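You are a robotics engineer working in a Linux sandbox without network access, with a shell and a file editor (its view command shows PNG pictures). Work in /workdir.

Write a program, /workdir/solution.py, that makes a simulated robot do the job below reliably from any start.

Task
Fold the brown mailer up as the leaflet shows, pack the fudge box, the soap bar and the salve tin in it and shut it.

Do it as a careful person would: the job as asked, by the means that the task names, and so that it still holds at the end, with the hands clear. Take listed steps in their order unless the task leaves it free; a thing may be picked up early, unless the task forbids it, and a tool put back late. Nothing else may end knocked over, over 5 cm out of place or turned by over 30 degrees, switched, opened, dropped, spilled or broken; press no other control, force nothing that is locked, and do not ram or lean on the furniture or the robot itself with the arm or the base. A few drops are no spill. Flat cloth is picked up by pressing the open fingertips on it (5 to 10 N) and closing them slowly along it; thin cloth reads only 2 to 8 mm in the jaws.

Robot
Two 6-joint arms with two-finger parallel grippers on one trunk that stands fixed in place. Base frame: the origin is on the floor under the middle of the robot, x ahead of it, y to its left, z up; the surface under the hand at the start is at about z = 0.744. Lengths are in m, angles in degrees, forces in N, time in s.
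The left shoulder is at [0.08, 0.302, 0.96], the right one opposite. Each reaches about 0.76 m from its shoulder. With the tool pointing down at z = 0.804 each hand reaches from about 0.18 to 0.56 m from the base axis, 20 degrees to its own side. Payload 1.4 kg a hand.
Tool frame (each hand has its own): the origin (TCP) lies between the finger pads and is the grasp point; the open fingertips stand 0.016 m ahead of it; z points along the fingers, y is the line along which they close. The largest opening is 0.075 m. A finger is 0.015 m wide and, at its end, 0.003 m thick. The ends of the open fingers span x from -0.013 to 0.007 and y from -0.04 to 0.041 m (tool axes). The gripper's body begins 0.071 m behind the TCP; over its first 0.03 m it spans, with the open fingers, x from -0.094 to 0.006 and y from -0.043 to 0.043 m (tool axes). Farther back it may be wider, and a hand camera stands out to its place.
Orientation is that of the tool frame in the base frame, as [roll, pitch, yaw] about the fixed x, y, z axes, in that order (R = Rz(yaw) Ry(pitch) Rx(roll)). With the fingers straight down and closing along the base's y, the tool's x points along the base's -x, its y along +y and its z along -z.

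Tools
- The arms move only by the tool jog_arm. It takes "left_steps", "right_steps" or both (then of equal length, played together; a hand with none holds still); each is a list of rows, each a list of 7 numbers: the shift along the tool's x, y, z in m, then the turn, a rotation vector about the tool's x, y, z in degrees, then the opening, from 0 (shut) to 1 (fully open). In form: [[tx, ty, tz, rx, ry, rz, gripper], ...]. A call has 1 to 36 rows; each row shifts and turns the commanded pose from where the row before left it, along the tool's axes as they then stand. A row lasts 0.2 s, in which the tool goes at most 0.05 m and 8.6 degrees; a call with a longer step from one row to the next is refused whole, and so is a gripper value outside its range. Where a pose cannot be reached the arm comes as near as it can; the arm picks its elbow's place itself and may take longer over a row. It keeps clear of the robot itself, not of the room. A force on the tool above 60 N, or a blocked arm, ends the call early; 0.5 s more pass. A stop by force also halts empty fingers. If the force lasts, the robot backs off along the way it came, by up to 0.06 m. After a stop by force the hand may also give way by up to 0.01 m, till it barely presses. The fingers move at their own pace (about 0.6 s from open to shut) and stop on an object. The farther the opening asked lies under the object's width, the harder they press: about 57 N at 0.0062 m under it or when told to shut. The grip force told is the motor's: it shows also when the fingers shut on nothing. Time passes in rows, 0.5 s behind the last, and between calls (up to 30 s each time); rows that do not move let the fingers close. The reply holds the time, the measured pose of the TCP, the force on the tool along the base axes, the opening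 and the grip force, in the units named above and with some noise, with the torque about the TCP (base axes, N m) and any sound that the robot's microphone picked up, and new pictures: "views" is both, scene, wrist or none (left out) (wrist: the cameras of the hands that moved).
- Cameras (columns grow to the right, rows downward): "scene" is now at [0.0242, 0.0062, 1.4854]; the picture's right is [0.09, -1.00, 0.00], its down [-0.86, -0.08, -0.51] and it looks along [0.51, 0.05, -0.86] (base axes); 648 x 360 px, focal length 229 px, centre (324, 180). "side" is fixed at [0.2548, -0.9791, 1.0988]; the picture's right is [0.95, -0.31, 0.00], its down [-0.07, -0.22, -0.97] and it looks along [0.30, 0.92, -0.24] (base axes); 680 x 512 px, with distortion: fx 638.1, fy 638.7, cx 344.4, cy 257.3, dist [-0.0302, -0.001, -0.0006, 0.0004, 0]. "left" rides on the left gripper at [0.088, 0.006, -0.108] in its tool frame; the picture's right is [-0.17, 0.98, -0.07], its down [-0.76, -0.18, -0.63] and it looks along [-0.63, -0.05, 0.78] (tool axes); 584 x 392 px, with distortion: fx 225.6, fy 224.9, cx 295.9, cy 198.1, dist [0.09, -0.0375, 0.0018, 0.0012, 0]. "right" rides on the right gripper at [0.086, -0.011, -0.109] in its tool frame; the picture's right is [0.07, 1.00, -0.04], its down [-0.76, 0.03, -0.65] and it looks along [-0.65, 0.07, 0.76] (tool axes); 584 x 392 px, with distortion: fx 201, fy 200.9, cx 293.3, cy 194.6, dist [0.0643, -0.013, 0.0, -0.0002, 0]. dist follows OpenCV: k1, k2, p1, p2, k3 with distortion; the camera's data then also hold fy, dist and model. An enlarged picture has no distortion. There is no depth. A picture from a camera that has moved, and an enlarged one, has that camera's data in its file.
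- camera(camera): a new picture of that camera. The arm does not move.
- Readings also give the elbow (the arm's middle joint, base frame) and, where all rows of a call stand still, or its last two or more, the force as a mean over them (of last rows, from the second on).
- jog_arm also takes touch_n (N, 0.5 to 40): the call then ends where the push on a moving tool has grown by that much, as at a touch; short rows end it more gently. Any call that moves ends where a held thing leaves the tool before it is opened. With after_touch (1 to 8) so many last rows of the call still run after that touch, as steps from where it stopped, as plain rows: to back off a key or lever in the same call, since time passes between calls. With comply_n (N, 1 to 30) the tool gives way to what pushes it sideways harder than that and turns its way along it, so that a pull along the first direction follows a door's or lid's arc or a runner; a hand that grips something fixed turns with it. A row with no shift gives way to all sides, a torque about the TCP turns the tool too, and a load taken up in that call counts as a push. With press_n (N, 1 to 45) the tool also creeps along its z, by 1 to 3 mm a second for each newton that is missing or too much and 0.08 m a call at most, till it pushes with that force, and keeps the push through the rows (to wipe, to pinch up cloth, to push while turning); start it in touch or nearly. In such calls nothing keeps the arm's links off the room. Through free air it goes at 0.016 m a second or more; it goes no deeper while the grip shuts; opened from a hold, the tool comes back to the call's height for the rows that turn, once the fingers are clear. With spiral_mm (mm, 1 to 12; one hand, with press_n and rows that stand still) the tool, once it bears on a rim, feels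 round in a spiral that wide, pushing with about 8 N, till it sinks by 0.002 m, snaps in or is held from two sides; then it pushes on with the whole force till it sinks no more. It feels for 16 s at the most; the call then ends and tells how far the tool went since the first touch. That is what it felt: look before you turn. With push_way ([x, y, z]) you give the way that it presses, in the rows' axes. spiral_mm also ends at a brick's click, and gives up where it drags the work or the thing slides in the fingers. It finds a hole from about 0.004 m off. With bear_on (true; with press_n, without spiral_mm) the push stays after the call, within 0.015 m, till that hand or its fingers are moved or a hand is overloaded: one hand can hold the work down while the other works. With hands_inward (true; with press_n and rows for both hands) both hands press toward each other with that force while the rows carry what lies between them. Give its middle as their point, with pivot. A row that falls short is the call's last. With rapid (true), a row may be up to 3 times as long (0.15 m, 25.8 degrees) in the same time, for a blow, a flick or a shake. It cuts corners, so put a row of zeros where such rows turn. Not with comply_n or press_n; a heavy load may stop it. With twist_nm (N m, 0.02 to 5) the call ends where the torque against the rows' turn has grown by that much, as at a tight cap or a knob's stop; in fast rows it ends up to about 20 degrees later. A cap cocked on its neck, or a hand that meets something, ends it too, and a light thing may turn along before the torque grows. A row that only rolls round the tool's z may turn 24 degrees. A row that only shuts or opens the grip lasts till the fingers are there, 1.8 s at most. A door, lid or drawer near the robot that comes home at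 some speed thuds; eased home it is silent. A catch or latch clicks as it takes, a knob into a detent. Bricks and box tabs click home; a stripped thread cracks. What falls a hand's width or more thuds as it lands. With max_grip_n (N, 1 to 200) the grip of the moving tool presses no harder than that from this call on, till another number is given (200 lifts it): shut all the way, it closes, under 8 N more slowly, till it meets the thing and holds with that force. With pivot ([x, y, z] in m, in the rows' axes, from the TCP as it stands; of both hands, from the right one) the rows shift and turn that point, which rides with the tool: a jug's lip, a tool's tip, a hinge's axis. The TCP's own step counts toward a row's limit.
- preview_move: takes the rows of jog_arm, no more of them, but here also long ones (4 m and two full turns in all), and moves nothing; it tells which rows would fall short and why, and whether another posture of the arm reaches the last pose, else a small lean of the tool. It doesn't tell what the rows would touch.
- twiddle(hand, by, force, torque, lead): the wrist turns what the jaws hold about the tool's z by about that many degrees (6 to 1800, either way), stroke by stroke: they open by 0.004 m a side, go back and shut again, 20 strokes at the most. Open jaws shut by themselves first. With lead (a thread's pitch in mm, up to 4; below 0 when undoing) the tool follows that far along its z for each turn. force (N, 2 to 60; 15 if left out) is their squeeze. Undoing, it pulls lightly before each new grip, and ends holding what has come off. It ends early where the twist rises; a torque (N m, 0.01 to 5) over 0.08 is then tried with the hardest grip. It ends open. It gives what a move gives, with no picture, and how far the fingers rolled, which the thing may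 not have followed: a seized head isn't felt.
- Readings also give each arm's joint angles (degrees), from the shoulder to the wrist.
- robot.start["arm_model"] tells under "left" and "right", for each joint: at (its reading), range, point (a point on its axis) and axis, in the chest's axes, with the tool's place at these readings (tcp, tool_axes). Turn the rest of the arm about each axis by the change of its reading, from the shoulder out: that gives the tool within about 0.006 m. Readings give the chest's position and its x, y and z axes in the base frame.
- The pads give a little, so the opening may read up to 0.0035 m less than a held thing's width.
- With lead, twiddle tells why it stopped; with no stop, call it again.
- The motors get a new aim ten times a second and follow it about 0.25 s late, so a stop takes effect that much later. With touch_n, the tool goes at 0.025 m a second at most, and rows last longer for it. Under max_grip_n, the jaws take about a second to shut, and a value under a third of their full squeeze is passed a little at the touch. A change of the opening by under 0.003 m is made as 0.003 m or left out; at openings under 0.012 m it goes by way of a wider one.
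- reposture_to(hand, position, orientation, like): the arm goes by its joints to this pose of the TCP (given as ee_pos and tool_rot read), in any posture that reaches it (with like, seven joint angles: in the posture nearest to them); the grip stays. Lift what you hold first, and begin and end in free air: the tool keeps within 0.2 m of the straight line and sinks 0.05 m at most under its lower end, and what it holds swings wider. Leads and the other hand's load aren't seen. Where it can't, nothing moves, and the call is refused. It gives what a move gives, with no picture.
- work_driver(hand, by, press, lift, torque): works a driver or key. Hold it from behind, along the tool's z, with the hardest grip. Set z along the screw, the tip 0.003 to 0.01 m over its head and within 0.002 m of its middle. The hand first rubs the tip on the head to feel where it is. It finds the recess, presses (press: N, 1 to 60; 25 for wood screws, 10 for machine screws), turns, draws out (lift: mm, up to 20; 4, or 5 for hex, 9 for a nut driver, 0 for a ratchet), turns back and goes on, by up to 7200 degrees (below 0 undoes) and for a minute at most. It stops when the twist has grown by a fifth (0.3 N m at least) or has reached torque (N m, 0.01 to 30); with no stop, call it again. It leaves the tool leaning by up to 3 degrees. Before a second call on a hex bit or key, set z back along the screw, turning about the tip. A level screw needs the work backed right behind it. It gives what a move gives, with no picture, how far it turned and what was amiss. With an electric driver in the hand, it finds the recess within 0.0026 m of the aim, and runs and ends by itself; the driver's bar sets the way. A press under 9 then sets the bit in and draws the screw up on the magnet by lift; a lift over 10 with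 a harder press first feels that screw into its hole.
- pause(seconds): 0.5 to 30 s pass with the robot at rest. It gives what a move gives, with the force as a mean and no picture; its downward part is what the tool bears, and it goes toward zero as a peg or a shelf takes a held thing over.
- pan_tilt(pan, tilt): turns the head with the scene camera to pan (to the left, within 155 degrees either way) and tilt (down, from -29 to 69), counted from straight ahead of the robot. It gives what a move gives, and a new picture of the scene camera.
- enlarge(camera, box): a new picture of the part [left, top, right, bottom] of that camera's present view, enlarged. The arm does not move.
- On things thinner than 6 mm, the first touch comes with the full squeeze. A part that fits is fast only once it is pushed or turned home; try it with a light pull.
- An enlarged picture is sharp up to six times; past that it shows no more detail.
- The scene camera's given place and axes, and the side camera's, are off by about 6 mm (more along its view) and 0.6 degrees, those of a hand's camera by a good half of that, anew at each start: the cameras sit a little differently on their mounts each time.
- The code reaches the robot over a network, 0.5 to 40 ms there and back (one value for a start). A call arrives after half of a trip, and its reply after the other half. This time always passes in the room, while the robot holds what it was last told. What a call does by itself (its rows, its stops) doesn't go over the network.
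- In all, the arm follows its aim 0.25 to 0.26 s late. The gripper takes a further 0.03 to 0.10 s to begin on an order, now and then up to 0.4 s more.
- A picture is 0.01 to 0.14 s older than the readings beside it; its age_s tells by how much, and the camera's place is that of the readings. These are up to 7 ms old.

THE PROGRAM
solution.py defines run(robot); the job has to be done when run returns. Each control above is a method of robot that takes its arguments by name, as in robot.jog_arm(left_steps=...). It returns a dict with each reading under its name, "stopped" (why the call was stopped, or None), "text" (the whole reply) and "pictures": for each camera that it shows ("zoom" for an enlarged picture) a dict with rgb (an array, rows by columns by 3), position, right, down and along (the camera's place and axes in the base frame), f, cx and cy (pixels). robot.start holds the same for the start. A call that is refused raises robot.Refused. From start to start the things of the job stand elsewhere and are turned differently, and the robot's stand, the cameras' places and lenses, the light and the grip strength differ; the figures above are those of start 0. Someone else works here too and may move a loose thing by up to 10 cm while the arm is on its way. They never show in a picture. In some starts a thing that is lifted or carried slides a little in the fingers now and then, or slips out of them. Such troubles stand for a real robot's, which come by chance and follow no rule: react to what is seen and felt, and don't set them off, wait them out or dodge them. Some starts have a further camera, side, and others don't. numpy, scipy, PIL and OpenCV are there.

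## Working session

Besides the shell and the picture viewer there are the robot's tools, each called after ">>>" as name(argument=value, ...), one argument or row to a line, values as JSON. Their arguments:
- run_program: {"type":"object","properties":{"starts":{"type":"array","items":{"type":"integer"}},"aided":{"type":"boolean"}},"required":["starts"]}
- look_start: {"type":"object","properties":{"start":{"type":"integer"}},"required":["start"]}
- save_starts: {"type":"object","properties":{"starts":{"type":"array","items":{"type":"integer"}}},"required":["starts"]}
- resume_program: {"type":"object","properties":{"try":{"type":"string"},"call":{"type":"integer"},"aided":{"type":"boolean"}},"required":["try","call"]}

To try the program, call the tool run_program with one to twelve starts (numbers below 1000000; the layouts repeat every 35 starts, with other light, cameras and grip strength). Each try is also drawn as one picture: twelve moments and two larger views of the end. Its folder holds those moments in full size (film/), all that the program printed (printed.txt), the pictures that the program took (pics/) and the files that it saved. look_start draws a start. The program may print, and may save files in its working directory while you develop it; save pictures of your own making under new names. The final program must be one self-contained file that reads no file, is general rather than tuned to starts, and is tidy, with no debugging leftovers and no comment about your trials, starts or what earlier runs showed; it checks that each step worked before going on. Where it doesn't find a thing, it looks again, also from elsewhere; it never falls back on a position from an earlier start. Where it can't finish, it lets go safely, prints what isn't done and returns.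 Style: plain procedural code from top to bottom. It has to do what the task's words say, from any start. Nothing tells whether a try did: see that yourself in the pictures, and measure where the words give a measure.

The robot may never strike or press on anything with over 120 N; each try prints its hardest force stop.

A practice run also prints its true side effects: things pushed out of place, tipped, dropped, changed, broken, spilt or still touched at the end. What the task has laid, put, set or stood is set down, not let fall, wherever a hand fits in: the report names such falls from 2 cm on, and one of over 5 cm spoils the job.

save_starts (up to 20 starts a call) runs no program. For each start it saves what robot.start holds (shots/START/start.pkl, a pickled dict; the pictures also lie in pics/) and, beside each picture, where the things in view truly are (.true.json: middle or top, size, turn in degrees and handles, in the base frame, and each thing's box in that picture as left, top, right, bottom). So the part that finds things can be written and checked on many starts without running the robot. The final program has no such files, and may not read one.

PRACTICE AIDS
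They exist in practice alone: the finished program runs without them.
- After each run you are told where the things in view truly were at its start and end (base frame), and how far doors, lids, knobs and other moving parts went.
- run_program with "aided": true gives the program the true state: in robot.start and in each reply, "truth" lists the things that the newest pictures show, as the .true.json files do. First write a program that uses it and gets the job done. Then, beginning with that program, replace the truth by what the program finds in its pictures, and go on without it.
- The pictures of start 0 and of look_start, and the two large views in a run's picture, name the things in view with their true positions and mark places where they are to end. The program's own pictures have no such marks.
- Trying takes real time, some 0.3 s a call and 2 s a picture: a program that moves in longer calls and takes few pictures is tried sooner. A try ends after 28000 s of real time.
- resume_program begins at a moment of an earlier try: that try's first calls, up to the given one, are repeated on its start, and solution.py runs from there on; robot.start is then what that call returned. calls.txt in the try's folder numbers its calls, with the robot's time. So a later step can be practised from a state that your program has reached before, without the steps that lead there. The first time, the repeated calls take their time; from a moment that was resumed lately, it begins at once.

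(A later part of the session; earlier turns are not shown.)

```bash
cd /workdir && wc -l src/*.py
```

```text
  304 src/a_base.py
  294 src/b_model.py
  154 src/b_observe.py
  145 src/c_items.py
  298 src/d_lay.py
  269 src/e_walls.py
  195 src/f_sides.py
   95 src/g_pack.py
  146 src/h_lid.py
   62 src/i_run.py
 1962 total
```

```bash
cd /workdir && cat src/a_base.py src/i_run.py
```

```text
"""Fold the brown mailer, pack the fudge box, the soap bar and the salve tin in it, and shut it.

Poses are 4 x 4 matrices in metres. Places on the mailer are given in millimetres in its own frame: the origin
lies on the table under the middle of its floor, y points to the lid and z up.
"""
import re

import cv2
import numpy as np
from scipy.optimize import least_squares
from scipy.spatial.transform import Rotation

X, Y, Z = np.eye(3)
HANDS = ('left', 'right')
SIDE = {'left': 1.0, 'right': -1.0}
OTHER = {'left': 'right', 'right': 'left'}
state = {}


# ---------------------------------------------------------------- geometry

def mm(*values):
    return np.array(values, float) / 1000


def unit(v):
    v = np.asarray(v, float)
    return v / np.linalg.norm(v, axis=-1, keepdims=True)


def sin(degrees):
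    return np.sin(np.radians(degrees))


def cos(degrees):
    return np.cos(np.radians(degrees))


def wrap(degrees):
    return (degrees + 180) % 360 - 180


def heading(v):
    return np.degrees(np.arctan2(v[1], v[0]))


def turn(axis, degrees):
    return cv2.Rodrigues(unit(axis) * np.radians(degrees))[0]


def pose(place=(0, 0, 0), axes=np.eye(3)):
    T = np.eye(4)
    T[:3, :3], T[:3, 3] = axes, place
    return T


def nudge(v):
    """The pose made of a shift and a rotation vector."""
    return pose(v[:3], cv2.Rodrigues(np.array(v[3:], float))[0])


def inverse(T):
    return pose(-T[:3, :3].T @ T[:3, 3], T[:3, :3].T)


def carry(T, points):
    return np.asarray(points, float) @ T[:3, :3].T + T[:3, 3]


def about(point, axis, degrees):
    R = turn(axis, degrees)
    return pose(point - R @ point, R)


def axes(z, x=None, y=None):
    """Axes with the given z, and x or y as near as may be to the given one."""
    z = unit(z)
    x = np.cross(y, z) if x is None else np.asarray(x, float)
    x = unit(x - z * (z @ x))
    return np.c_[x, np.cross(z, x), z]


def offset(A, B):
    """The shift and the rotation vector that lead from pose A to pose B."""
    return B[:3, 3] - A[:3, 3], Rotation.from_matrix(B[:3, :3] @ A[:3, :3].T).as_rotvec()


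def between(A, B, share):
    shift, spin = offset(A, B)
    return pose(A[:3, 3] + share * shift, cv2.Rodrigues(share * spin)[0] @ A[:3, :3])


def require(condition, trouble):
    if not condition:
        raise RuntimeError(trouble)


# ---------------------------------------------------------------- the arms

LOWEST = np.array([-148, -88, 20, -88, 2, -118.0])
HIGHEST = np.array([173, 118, 175, 88, 178, 118.0])
STIFFNESS = np.array([80, 80, 80, 10, 10, 10.0])    # of the joints' servos, N m / rad
FLEX = 0.08                                         # what the links give, as a share of what the servos give
STICTION = np.array([0.2, 0.4, 0.3, 0.27, 0.23, 0.24])
TIP = mm(-3, 0, 16)
HAND_CORNERS = mm(*[(x, s * y, z) for s in (-1, 1) for x, y, z in (
    (-10, 40, 16), (4, 40, 16), (-100, 45, -46), (-94, 48, -87), (6, 48, -57), (108, 25, -115), (80, 25, -92))])
SHUT_HAND_CORNERS = mm(*[(x, s * y, z) for s in (-1, 1) for x, y, z in ((-100, 27, -57), (-94, 48, -73), (6, 48, -73))])


def links(hand, q):
    """The frames of the six joints and of the tool."""
    s = SIDE[hand]
    T, frames = np.eye(4), []
    for place, axis, angle in (((0.06, 0.3 * s, 0.96), Z, -s * q[0]), ((0.02, 0, 0), Y, q[1]),
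                               ((0, 0, 0.264), Y, q[2] - 90), ((0.245, 0, 0.06), Y, q[3] - 90),
                               ((0, 0, -0.074), X, s * (q[4] - 90)), ((0, 0, 0), Z, s * q[5]),
                               ((-0.044, 0, -0.1663), Y, 180)):
        T = T @ pose(place, turn(axis, angle))
        frames.append(T)
    return frames


def joint_angles(hand, T):
    """The joint angles of an ideal arm for a tool pose; a pose that is too far gives a straight elbow."""
    s = SIDE[hand]
    x, z = T[:3, 0], T[:3, 2]
    wrist = T[:3, 3] - 0.1663 * z - 0.044 * x - (0.06, 0.3 * s, 0.96)
    out = unit(wrist * (1, 1, 0))
    across = np.cross(Z, out)
    link = unit(z - across * (across @ z))
    end = wrist - 0.074 * link - 0.02 * out
    upper, fore = 0.264, np.hypot(0.245, 0.06)
    bend = np.arccos(np.clip((end @ end - upper ** 2 - fore ** 2) / (2 * upper * fore), -1, 1))
    shoulder = np.arctan2(end @ out, end[2]) - np.arctan2(fore * np.sin(bend), upper + fore * np.cos(bend))
    elbow = bend + np.arctan2(0.06, 0.245)
    pitch = np.arctan2(link @ out, link[2]) - shoulder - elbow
    unrolled = np.cross(across, link)
    roll = -s * np.arctan2(np.cross(unrolled, x) @ z, unrolled @ x)
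    return wrap(np.degrees([-s * np.arctan2(out[1], out[0]), shoulder, elbow, pitch,
                            np.pi / 2 + s * np.arcsin(across @ z), roll]))


def torques(hand, frames, point, force):
    """The joint torques that a force at a point on the hand makes."""
    s = SIDE[hand]
    spindles = [F[:3, :3] @ a for F, a in zip(frames, (-s * Z, Y, Y, Y, s * X, s * Z))]
    levers = [point - F[:3, 3] for F in frames[:6]]
    return (np.cross(levers, force) * spindles).sum(1)


def sag(hand, q):
    frames = links(hand, q)
    return FLEX * np.degrees(torques(hand, frames, carry(frames[5], mm(0, 0, -25)), -14 * Z) / STIFFNESS)


def true_pose(hand, q, arm):
    """Where the tool is when the joints read q, given the arm's calibration."""
    return arm['base'] @ links(hand, q + arm['zeros'] + sag(hand, q))[-1]


def true_angles(hand, T):
    return joint_angles(hand, inverse(state[hand]['base']) @ T)


def leeway(hand, T):
    """The room that a tool pose leaves: degrees to the nearest joint limit, or mm to the robot's own stand."""
    q = true_angles(hand, T) - state[hand]['zeros']
    frames = links(hand, q)
    balls = np.r_[carry(frames[-1], mm((0, 0, 0), (88, 0, -108), (-44, 0, -75), (-44, 0, -166))), [frames[3][:3, 3]]]
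    clear = 1000 * np.linalg.norm(np.maximum(balls[:, ::2] - (0.145, 0.92), 0), axis=1) - (35, 38, 62, 55, 35)
    return min((q - LOWEST).min(), (HIGHEST - q).min(), clear.min())


def read_pose(hand):
    reply = state['reply']
    return pose(reply[hand + '_ee_pos'], Rotation.from_euler('xyz', reply[hand + '_tool_rot'], True).as_matrix())


def tool_pose(hand):
    return true_pose(hand, joint_angles(hand, read_pose(hand)), state[hand])


def opening(hand):
    return state['reply'][hand + '_opening']


def tool_at(point, R, part=TIP):
    """The tool pose with axes R that puts a part of the hand on a point."""
    return pose(point - R @ part, R)


# ---------------------------------------------------------------- moving

def call(name, **arguments):
    reply = getattr(state['robot'], name)(**arguments)
    if 'left_ee_pos' in reply:
        state['reply'] = reply
        state['clicks'] += sum(line.count('click') for line in reply['text'].splitlines() if line.startswith('heard'))
    return reply


def stop(T, gap=None, force=(0, 0, 0), part=TIP):
    """A point of a path: the tool pose, the opening in mm, and the force that a part of the hand exerts there."""
    return {'pose': T, 'gap': gap, 'force': np.array(force, float), 'part': part}


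def next_row(hand, aim):
    """The jog row to an aim. It leads the soft joints by what their friction and the wanted force take."""
    arm = state[hand]
    q = true_angles(hand, aim['pose'])
    arm['lead'] = np.clip(arm['lead'] + 2 * (q - true_angles(hand, arm['aim']['pose'])), -STICTION, STICTION)
    frames = links(hand, q)
    load = torques(hand, frames, carry(frames[-1], aim['part']), aim['force'])
    q = q - arm['zeros'] - sag(hand, q) + arm['lead'] + (1 + FLEX) * np.degrees(load / STIFFNESS)
    order = links(hand, np.clip(q, LOWEST + 0.5, HIGHEST - 0.5))[-1]
    shift, spin = offset(np.eye(4), inverse(arm['order']) @ order)
    arm['order'], arm['aim'] = order, aim
    return [float(v) for v in (*shift, *np.degrees(spin), np.clip(aim['gap'] / 75, 0, 1))]


def settle(hand):
    """Order an arm to stay where it is, so that the pose from which its next rows count is known."""
    for _ in range(4):
        reply = state['reply']
        state[hand].update(order=read_pose(hand), aim=stop(tool_pose(hand), 1000 * opening(hand)), lead=np.zeros(6))
        try:
            call('reposture_to', hand=hand, position=reply[hand + '_ee_pos'], orientation=reply[hand + '_tool_rot'],
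                 like=reply[hand + '_joint angles'])
            return
        except state['robot'].Refused:
            away = [*read_pose(hand)[:3, :3].T @ mm(10, 10 * SIDE[hand], 10), 0, 0, 0, np.clip(opening(hand) / 0.075, 0, 1)]
            call('jog_arm', **{hand + '_steps': [[float(v) for v in away]]})


def move(paths, speed=0.2, spin=40, wait=0, **options):
    """Take one or both hands through their stops, in step. Returns False if the robot ended the move early."""
    aims = {hand: [state[hand]['aim']] for hand in paths}
    for hand, (aim,) in aims.items():
        if not aim['force'].any():
            state[hand]['lead'] += 2 * (true_angles(hand, aim['pose']) - true_angles(hand, tool_pose(hand)))
    for i in range(max(len(path) for path in paths.values())):
        legs = {hand: (aims[hand][-1], path[min(i, len(path) - 1)]) for hand, path in paths.items()}
        seconds = 0.2
        for a, b in legs.values():
            far, wide = np.linalg.norm(offset(a['pose'], b['pose']), axis=1)
            seconds = max(seconds, far / speed, np.degrees(wide) / spin, np.linalg.norm(b['force'] - a['force']) / 30)
        count = int(np.ceil(seconds / 0.2 - 0.05))
        for hand, (a, b) in legs.items():
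            gap = a['gap'] if b['gap'] is None else b['gap']
            for u in np.arange(1, count + 1) / count:
                aims[hand].append(stop(between(a['pose'], b['pose'], u), a['gap'] + u * (gap - a['gap']),
                                       a['force'] + u * (b['force'] - a['force']),
                                       a['part'] if a['force'].any() and not b['force'].any() else b['part']))
    aims = {hand: path[1:] + path[-1:] * round(wait / 0.2) for hand, path in aims.items()}
    while len(aims[next(iter(aims))]):
        rows = {hand + '_steps': [next_row(hand, aim) for aim in path[:36]] for hand, path in aims.items()}
        steps = np.concatenate(list(rows.values()))
        rapid = np.linalg.norm(steps[:, :3], axis=1).max() > 0.049 or np.linalg.norm(steps[:, 3:6], axis=1).max() > 8.5
        reply = call('jog_arm', **rows, **options, **({'rapid': True} if rapid else {}))
        done = 36
        for hand in paths:
            if reply['stopped'] or hand + ' hand out of reach' in reply['text']:
                settle(hand)
        require(all(float(far) < 0.03 for far in re.findall(r'short by ([\d.]+) m', reply['text'])), 'an arm fell short')
        if reply['stopped']:
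            flap_gave = re.search(r'row (\d+).*held thing left', reply['stopped'])
            require(flap_gave, 'an arm was stopped on its way')
            if state['carrying']:
                state['slips'] += 1
                return False
            done = int(flap_gave.group(1))
        aims = {hand: path[done:] or path[-1:] * bool(reply['stopped']) for hand, path in aims.items()}
    return True


def set_gap(hand, gap, **options):
    """Open or shut a hand where it is, and wait till the fingers are there."""
    move({hand: [dict(state[hand]['aim'], gap=value) for value in (None, gap, gap)]}, **options)


def swing(hand, T, floor, gap=None, start=None):
    """Stops along the joints' direct way to a pose, raised where the hand would come below a height."""
    start = state[hand]['aim']['pose'] if start is None else start
    a, b = true_angles(hand, start), true_angles(hand, T)
    path = []
    for u in np.linspace(0, 1, 2 + int(np.abs(b - a).max() / 14))[1:-1]:
        P = state[hand]['base'] @ links(hand, a + u * (b - a))[-1]
        path.append(stop(pose(Z * max(0, floor - carry(P, HAND_CORNERS)[:, 2].min())) @ P, gap))
    return path + [stop(T, gap)]


def park():
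    """Both arms swing out of the scene camera's view."""
    move({hand: swing(hand, state[hand]['base'] @ links(hand, [-65, 5, 85, 75, 90, 0])[-1], 0.9, 75)
          for hand in HANDS}, speed=0.5, spin=100)


def take_over(robot):
    state.clear()
    state.update(robot=robot, reply=robot.start, carrying=None, clicks=0, slips=0, goods={}, packed={}, locked=[])
    for hand in HANDS:
        state[hand] = {'base': np.eye(4), 'zeros': np.zeros(6), 'mount': np.eye(4)}
        settle(hand)


# ---------------------------------------------------------------- the job

def get_ready():
    park()
    survey()
    for hand in HANDS:
        calibrate(hand)
    chart_table()


def retreat():
    """After trouble, the hands stop pressing, put back what they carry, let go and leave the work."""
    for hand in HANDS:
        settle(hand)
    if state['carrying']:
        hand, grip = state['carrying']
        T = state[hand]['aim']['pose'].copy()
        T[2, 3] = state['table'] + 0.1
        if move({hand: [stop(T), stop(aside(hand, T))]}) and fly(hand, raised(grip, 40)):
            set_down(hand, grip)
        state['carrying'] = None
    for hand in HANDS:
        set_gap(hand, max(26, 1000 * opening(hand)), max_grip_n=200)
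        if np.linalg.norm(carry(tool_pose(hand), TIP) - on(0, 30, 60)) < 0.27:
            let_go(hand)
    park()


STEPS = (
    (get_ready, 'finding the flat mailer'),
    (clear_table, 'making room for it'),
    (lay_square, 'laying it square'),
    (fold_front_wall, 'raising the front wall'),
    (fold_back_wall, 'raising the back wall'),
    (fold_ears, 'folding the ears in'),
    (fold_sides, 'rolling the side walls over them'),
    (pack_goods, 'packing the goods'),
    (fold_wings, "folding the lid's wings"),
    (shut_lid, 'shutting the lid'),
)


def run(robot):
    take_over(robot)
    done, setbacks = 0, 0
    while done < len(STEPS) and setbacks < 3:
        try:
            if setbacks and done > 2:
                observe(dict(state['folds']))
            STEPS[done][0]()
            done, setbacks = done + 1, 0
        except Exception as trouble:
            print(f'Trouble in {STEPS[done][1]}: {trouble}')
            setbacks += 1
            try:
                retreat()
            except Exception as trouble:
                print(f'Trouble in drawing back: {trouble}')
    if done < len(STEPS):
        print('Not done: ' + ', '.join(words for _, words in STEPS[done:]) + '.')
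```

```bash
cd /workdir && cat src/f_sides.py
```

```text
def slide(hand, goal):
    """The hand that grips the front wall brings the mailer to a pose, and bears down on it there."""
    path = [stop(state[hand]['aim']['pose'])]
    if astray(goal) > 0.6:
        path += [stop(between(state['mailer'], goal, u) @ inverse(state['mailer']) @ path[0]['pose']) for u in (0.5, 1, 1)]
        state['mailer'] = goal
    move({hand: path + [dict(path[-1], force=-24 * Z)]}, speed=0.1, spin=30)
    observe({'front wall': 89})


def hold_front(hand):
    """Grip the front wall near one end, and hold it upright."""
    s = ACROSS[hand]
    upright = tool_at(on(s * 55, -59.5, 40), leaning(-s * 32, 0.7, (s, 0)))
    grip = pose(way(0, -0.05 * cos(state['folds']['front wall']), 0)) @ upright
    travel({hand: backed(grip, 55)}, floor=85, gap=30)
    move({hand: [stop(backed(grip, 8)), stop(grip), stop(upright, 12)]}, speed=0.1, max_grip_n=40)
    set_gap(hand, 0)
    slide(hand, box_place())


def release(hand):
    grip = state[hand]['aim']['pose']
    move({hand: [stop(grip)]})
    set_gap(hand, 30, max_grip_n=200)
    move({hand: [stop(backed(grip, 20)), stop(backed(grip, 70))]}, speed=0.15)
    stand_by(*HANDS)
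    observe(folds_of('ear'))


def right_back_wall(hand):
    """Nudge the back wall upright, by a wing of the lid."""
    def at(angle, x=131):
        wing = panel_poses(state['mailer'], {**state['folds'], 'back wall': angle})['lid']
        return stop(tool_at(carry(wing, mm(ACROSS[hand] * x, 186, -6)), from_side(hand, 0, 55, 0)))

    for _ in range(3):
        now = state['folds']['back wall']
        if now < 85:
            travel({hand: at(now - 11, 175)['pose']}, gap=0)
            work(hand, [at(a) for a in (now - 11, now - 2, 83, 85, 86.5, 87.5, 87.5, 87.5, 81)] + [at(79, 175)], speed=0.08)
            stand_by(hand)
            observe({'back wall': 87})


def set_ears(hand):
    """Fold in those ears of a side that stand out, the back one first, while the other hand holds the front wall."""
    for end, top in (('back', 152), ('front', 148)):
        name = f'{hand} {end} ear'
        near_leaflet = name == 'right back ear' and look_up('room', carry(box_place(), mm(240, 0, 0))) < 0.2
        place = box_place(0.38, -98) if near_leaflet else box_place()
        for more in (0, 4, 8):
            if state['folds'][name] < 84:
                if astray(place) > 1.5:
                    slide(OTHER[hand], place)
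                fold_ear(hand, end, top + more)
                stand_by(hand)
                observe({name: 87, 'back wall': state['folds']['back wall']})
        require(state['folds'][name] > 79, f'the {name} does not stay in')


def fold_ears():
    for _ in range(3):
        if astray(box_place()) > 9:
            shift_mailer(box_place(yaw=-70))
    require(astray(box_place()) < 10, 'the mailer cannot be turned toward the robot')
    for hand in ('right', 'left'):
        hold_front(OTHER[hand])
        set_ears(hand)
        release(OTHER[hand])


ROLL_AT, ROLL_PITCH = 20, 40     # where along a side wall the hand rolls it, and how far it leans off the lid


def rolling_point(fold):
    """In the frame of an upright side's floor crease, where the fingertip is that has folded its inner wall so far."""
    return polar(65, 90) + polar(6.9, np.interp(fold, (30, 130), (102, 170))) + polar(20, 90 + fold, 1.5)


def raise_side(hand):
    """Bend a side up by its edge, then reach deep under it and hold it upright. Returns the inner wall's fold."""
    s, name, rolled = ACROSS[hand], hand + ' outer wall', (hand + ' wall top', hand + ' inner wall')
    side = {'name': name, 'moment': 0.15, 'tool': lambda a: leaning(-s * np.interp(a, (25, 60, 100), (41, 30, 20)),
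                                                                    np.interp(a, (25, 60), (25, ROLL_PITCH)), (0, -1))}
    for _ in range(7):
        now, bent = state['folds'][name], sum(folds_of(*rolled).values())
        if 2 * now + bent > 70 or bent > 35:
            fold, low, place = np.clip(bent + 10, 28, 150), max(now - 10, 3), state['mailer']
            x, _, z = rolling_point(fold)
            side.update(frame=crease_frame(name, ROLL_AT), depth=0,
                        reach=lambda a: np.interp(a, (low, low + 6), (150, np.hypot(x, z))))
            travel({hand: tool_at(on(s * 265, ROLL_AT, 90), side['tool'](low))}, floor=70, gap=0)
            scoop_flap(hand, side, heading((x, z)) + 3, low + 15)
            observe({name: 88, **dict.fromkeys(rolled, fold / 2)})
            if state['folds'][name] > 65:
                state['mailer'] = place
                return fold
        else:
            if 2 * now + bent < 24:
                set_ears(hand)
                right_back_wall(hand)
                lift_flap(hand, {'frame': crease_frame(rolled[0], -31), 'reach': lambda a: 72.7, 'moment': 0.17}, 32,
                          lambda a: leaning(-s * np.clip(a, 6, 25), np.interp(a, (3, 31), (4, 15)), (0, -1)))
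            else:
                travel({hand: tool_at(on(s * 265, ROLL_AT, 70), side['tool'](0))}, floor=70)
            some(hand)
            side.update(frame=crease_frame(name, ROLL_AT), depth=16, reach=lambda a: np.interp(a, (8, 30), (134, 125)))
            scoop_flap(hand, side, 90, now + 12)
        let_go(hand)
        observe({name: 42, **dict.fromkeys(rolled, 6)})
    require(False, f'the {name} does not come up')


def side_stop(hand, point, tilt, gap, force=(0, 0, 0), back=0):
    """The stop that puts the inner fingertip on a point, given in the frame of the side's floor crease."""
    frame, R = crease_frame(hand + ' outer wall', ROLL_AT), leaning(-ACROSS[hand] * tilt, ROLL_PITCH + 2, (0, -1))
    part = pad(R, -frame[:3, 0], gap + back)
    return stop(tool_at(carry(frame, mm(*point)), R, part), gap, frame[:3, :3] @ force, part)


def roll_side(hand, start):
    """One finger rolls the inner wall over the ears, close to its crease, while the other keeps the outer wall up."""
    path = []
    for fold in np.arange(160, start - 1, -6)[::-1]:
        point, pull = rolling_point(fold), np.interp(fold, (30, 70, 125, 160), (0, 0.2, 0.3, 0))
        path.append(side_stop(hand, point, np.interp(fold, (30, 120), (20, 0)),
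                              np.interp(fold, (40, 70, 105, 130), (0, 46, 46, 6 - point[0])),
                              np.interp(fold, (20, 45, 120), (3, 6.5, 5)) * polar(pull, 90 + fold, -1),
                              np.interp(fold, (70, 110), (5, 0))))
    work(hand, path, wait=0.2)
    look(hand)
    require(np.linalg.norm(lag(hand)) < 0.022, f'the {hand} inner wall did not go over the ears')


def astride(hand, gap, newtons=0, height=22, tilt=0):
    """The stop at which the fingers stand on both sides of a double wall, and the palm presses toward its top."""
    tip = on(ACROSS[hand] * (95 - max(gap - 10, 0) / 2), ROLL_AT + 9, height)
    return stop(tool_at(tip, leaning(ACROSS[hand] * tilt, 46, (0, -1))), gap, newtons * way(0, 0.06, -1), mm(6, 0, -71))


def pinch_side(hand):
    """Pinch the double wall shut, so that its tabs stand over their slots. The hand rocks to lift them off the floor."""
    wide = 26
    for _ in range(6):
        work(hand, [dict(astride(hand, wide - 6, tilt=tilt), gap=gap) for gap, tilt in ((wide, 4), (wide, 8), (0, 8), (0, 8))]
             + [astride(hand, 0, tilt=4), astride(hand, 0)], wait=0.8, max_grip_n=40)
        look(hand)
        if opening(hand) < 0.01:
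            return True
        wide = 1000 * opening(hand) + 8
    return False


def pry_side(hand, newtons):
    """The stops at which the hand pinches a double wall under its palm, and rocks it so that the inner wall sinks."""
    return [astride(hand, 0, share * newtons, 17, tilt) for share, tilt in ((1, 0), (1, 0), (1, 0), (0, 0), (0, 0), (1, 10))]


def latch_side(hand):
    """The palm presses on the wall while the fingers hold it loosely, then pinch and pry it, till both tabs click."""
    before = state['clicks']
    work(hand, [astride(hand, 24, 1, 44), astride(hand, 27, 2, 32)])
    for loose, newtons in ((10, 26), (9.4, 29), (10.6, 32), (9.7, 32), (10.2, 32)):
        if state['clicks'] >= before + 2 or not pinch_side(hand):
            break
        work(hand, [astride(hand, loose, tilt=1)] * 4 + [astride(hand, loose, 4, 17, 1)])
        for path in ([astride(hand, loose, newtons, 17, 1)], pry_side(hand, newtons),
                     [dict(astride(hand, 0, newtons, 17, 5), gap=18)]):
            if state['clicks'] < before + 2:
                work(hand, path, wait=0.8)
                look(hand)
        work(hand, [astride(hand, 16, 3, 17)])
    if state['clicks'] > before:
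        work(hand, pry_side(hand, 26), wait=1.6)
        work(hand, [astride(hand, 16, 3, 17, 5), astride(hand, 16, 3, 17)])
    free = astride(hand, 26, 0, 26)
    work(hand, [free, free, stop(raised(backed(free['pose'], 40), 45))], max_grip_n=200)
    require(state['clicks'] > before, f'the tabs of the {hand} wall did not click home')


def fold_sides():
    """Each side wall is raised, rolled over the ears and latched."""
    for hand in [hand for hand in HANDS if hand + ' wall top' not in state['locked']]:
        hold_front(OTHER[hand])
        roll_side(hand, raise_side(hand))
        latch_side(hand)
        state['locked'] += [name for name in JOINTS if hand in name and 'wing' not in name]
        state['folds'].update(dict.fromkeys(state['locked'], 90))
        release(OTHER[hand])
        some(hand)
    state['locked'] += ['front wall', 'back wall']
    state['folds'].update(dict.fromkeys(state['locked'], 90))
```

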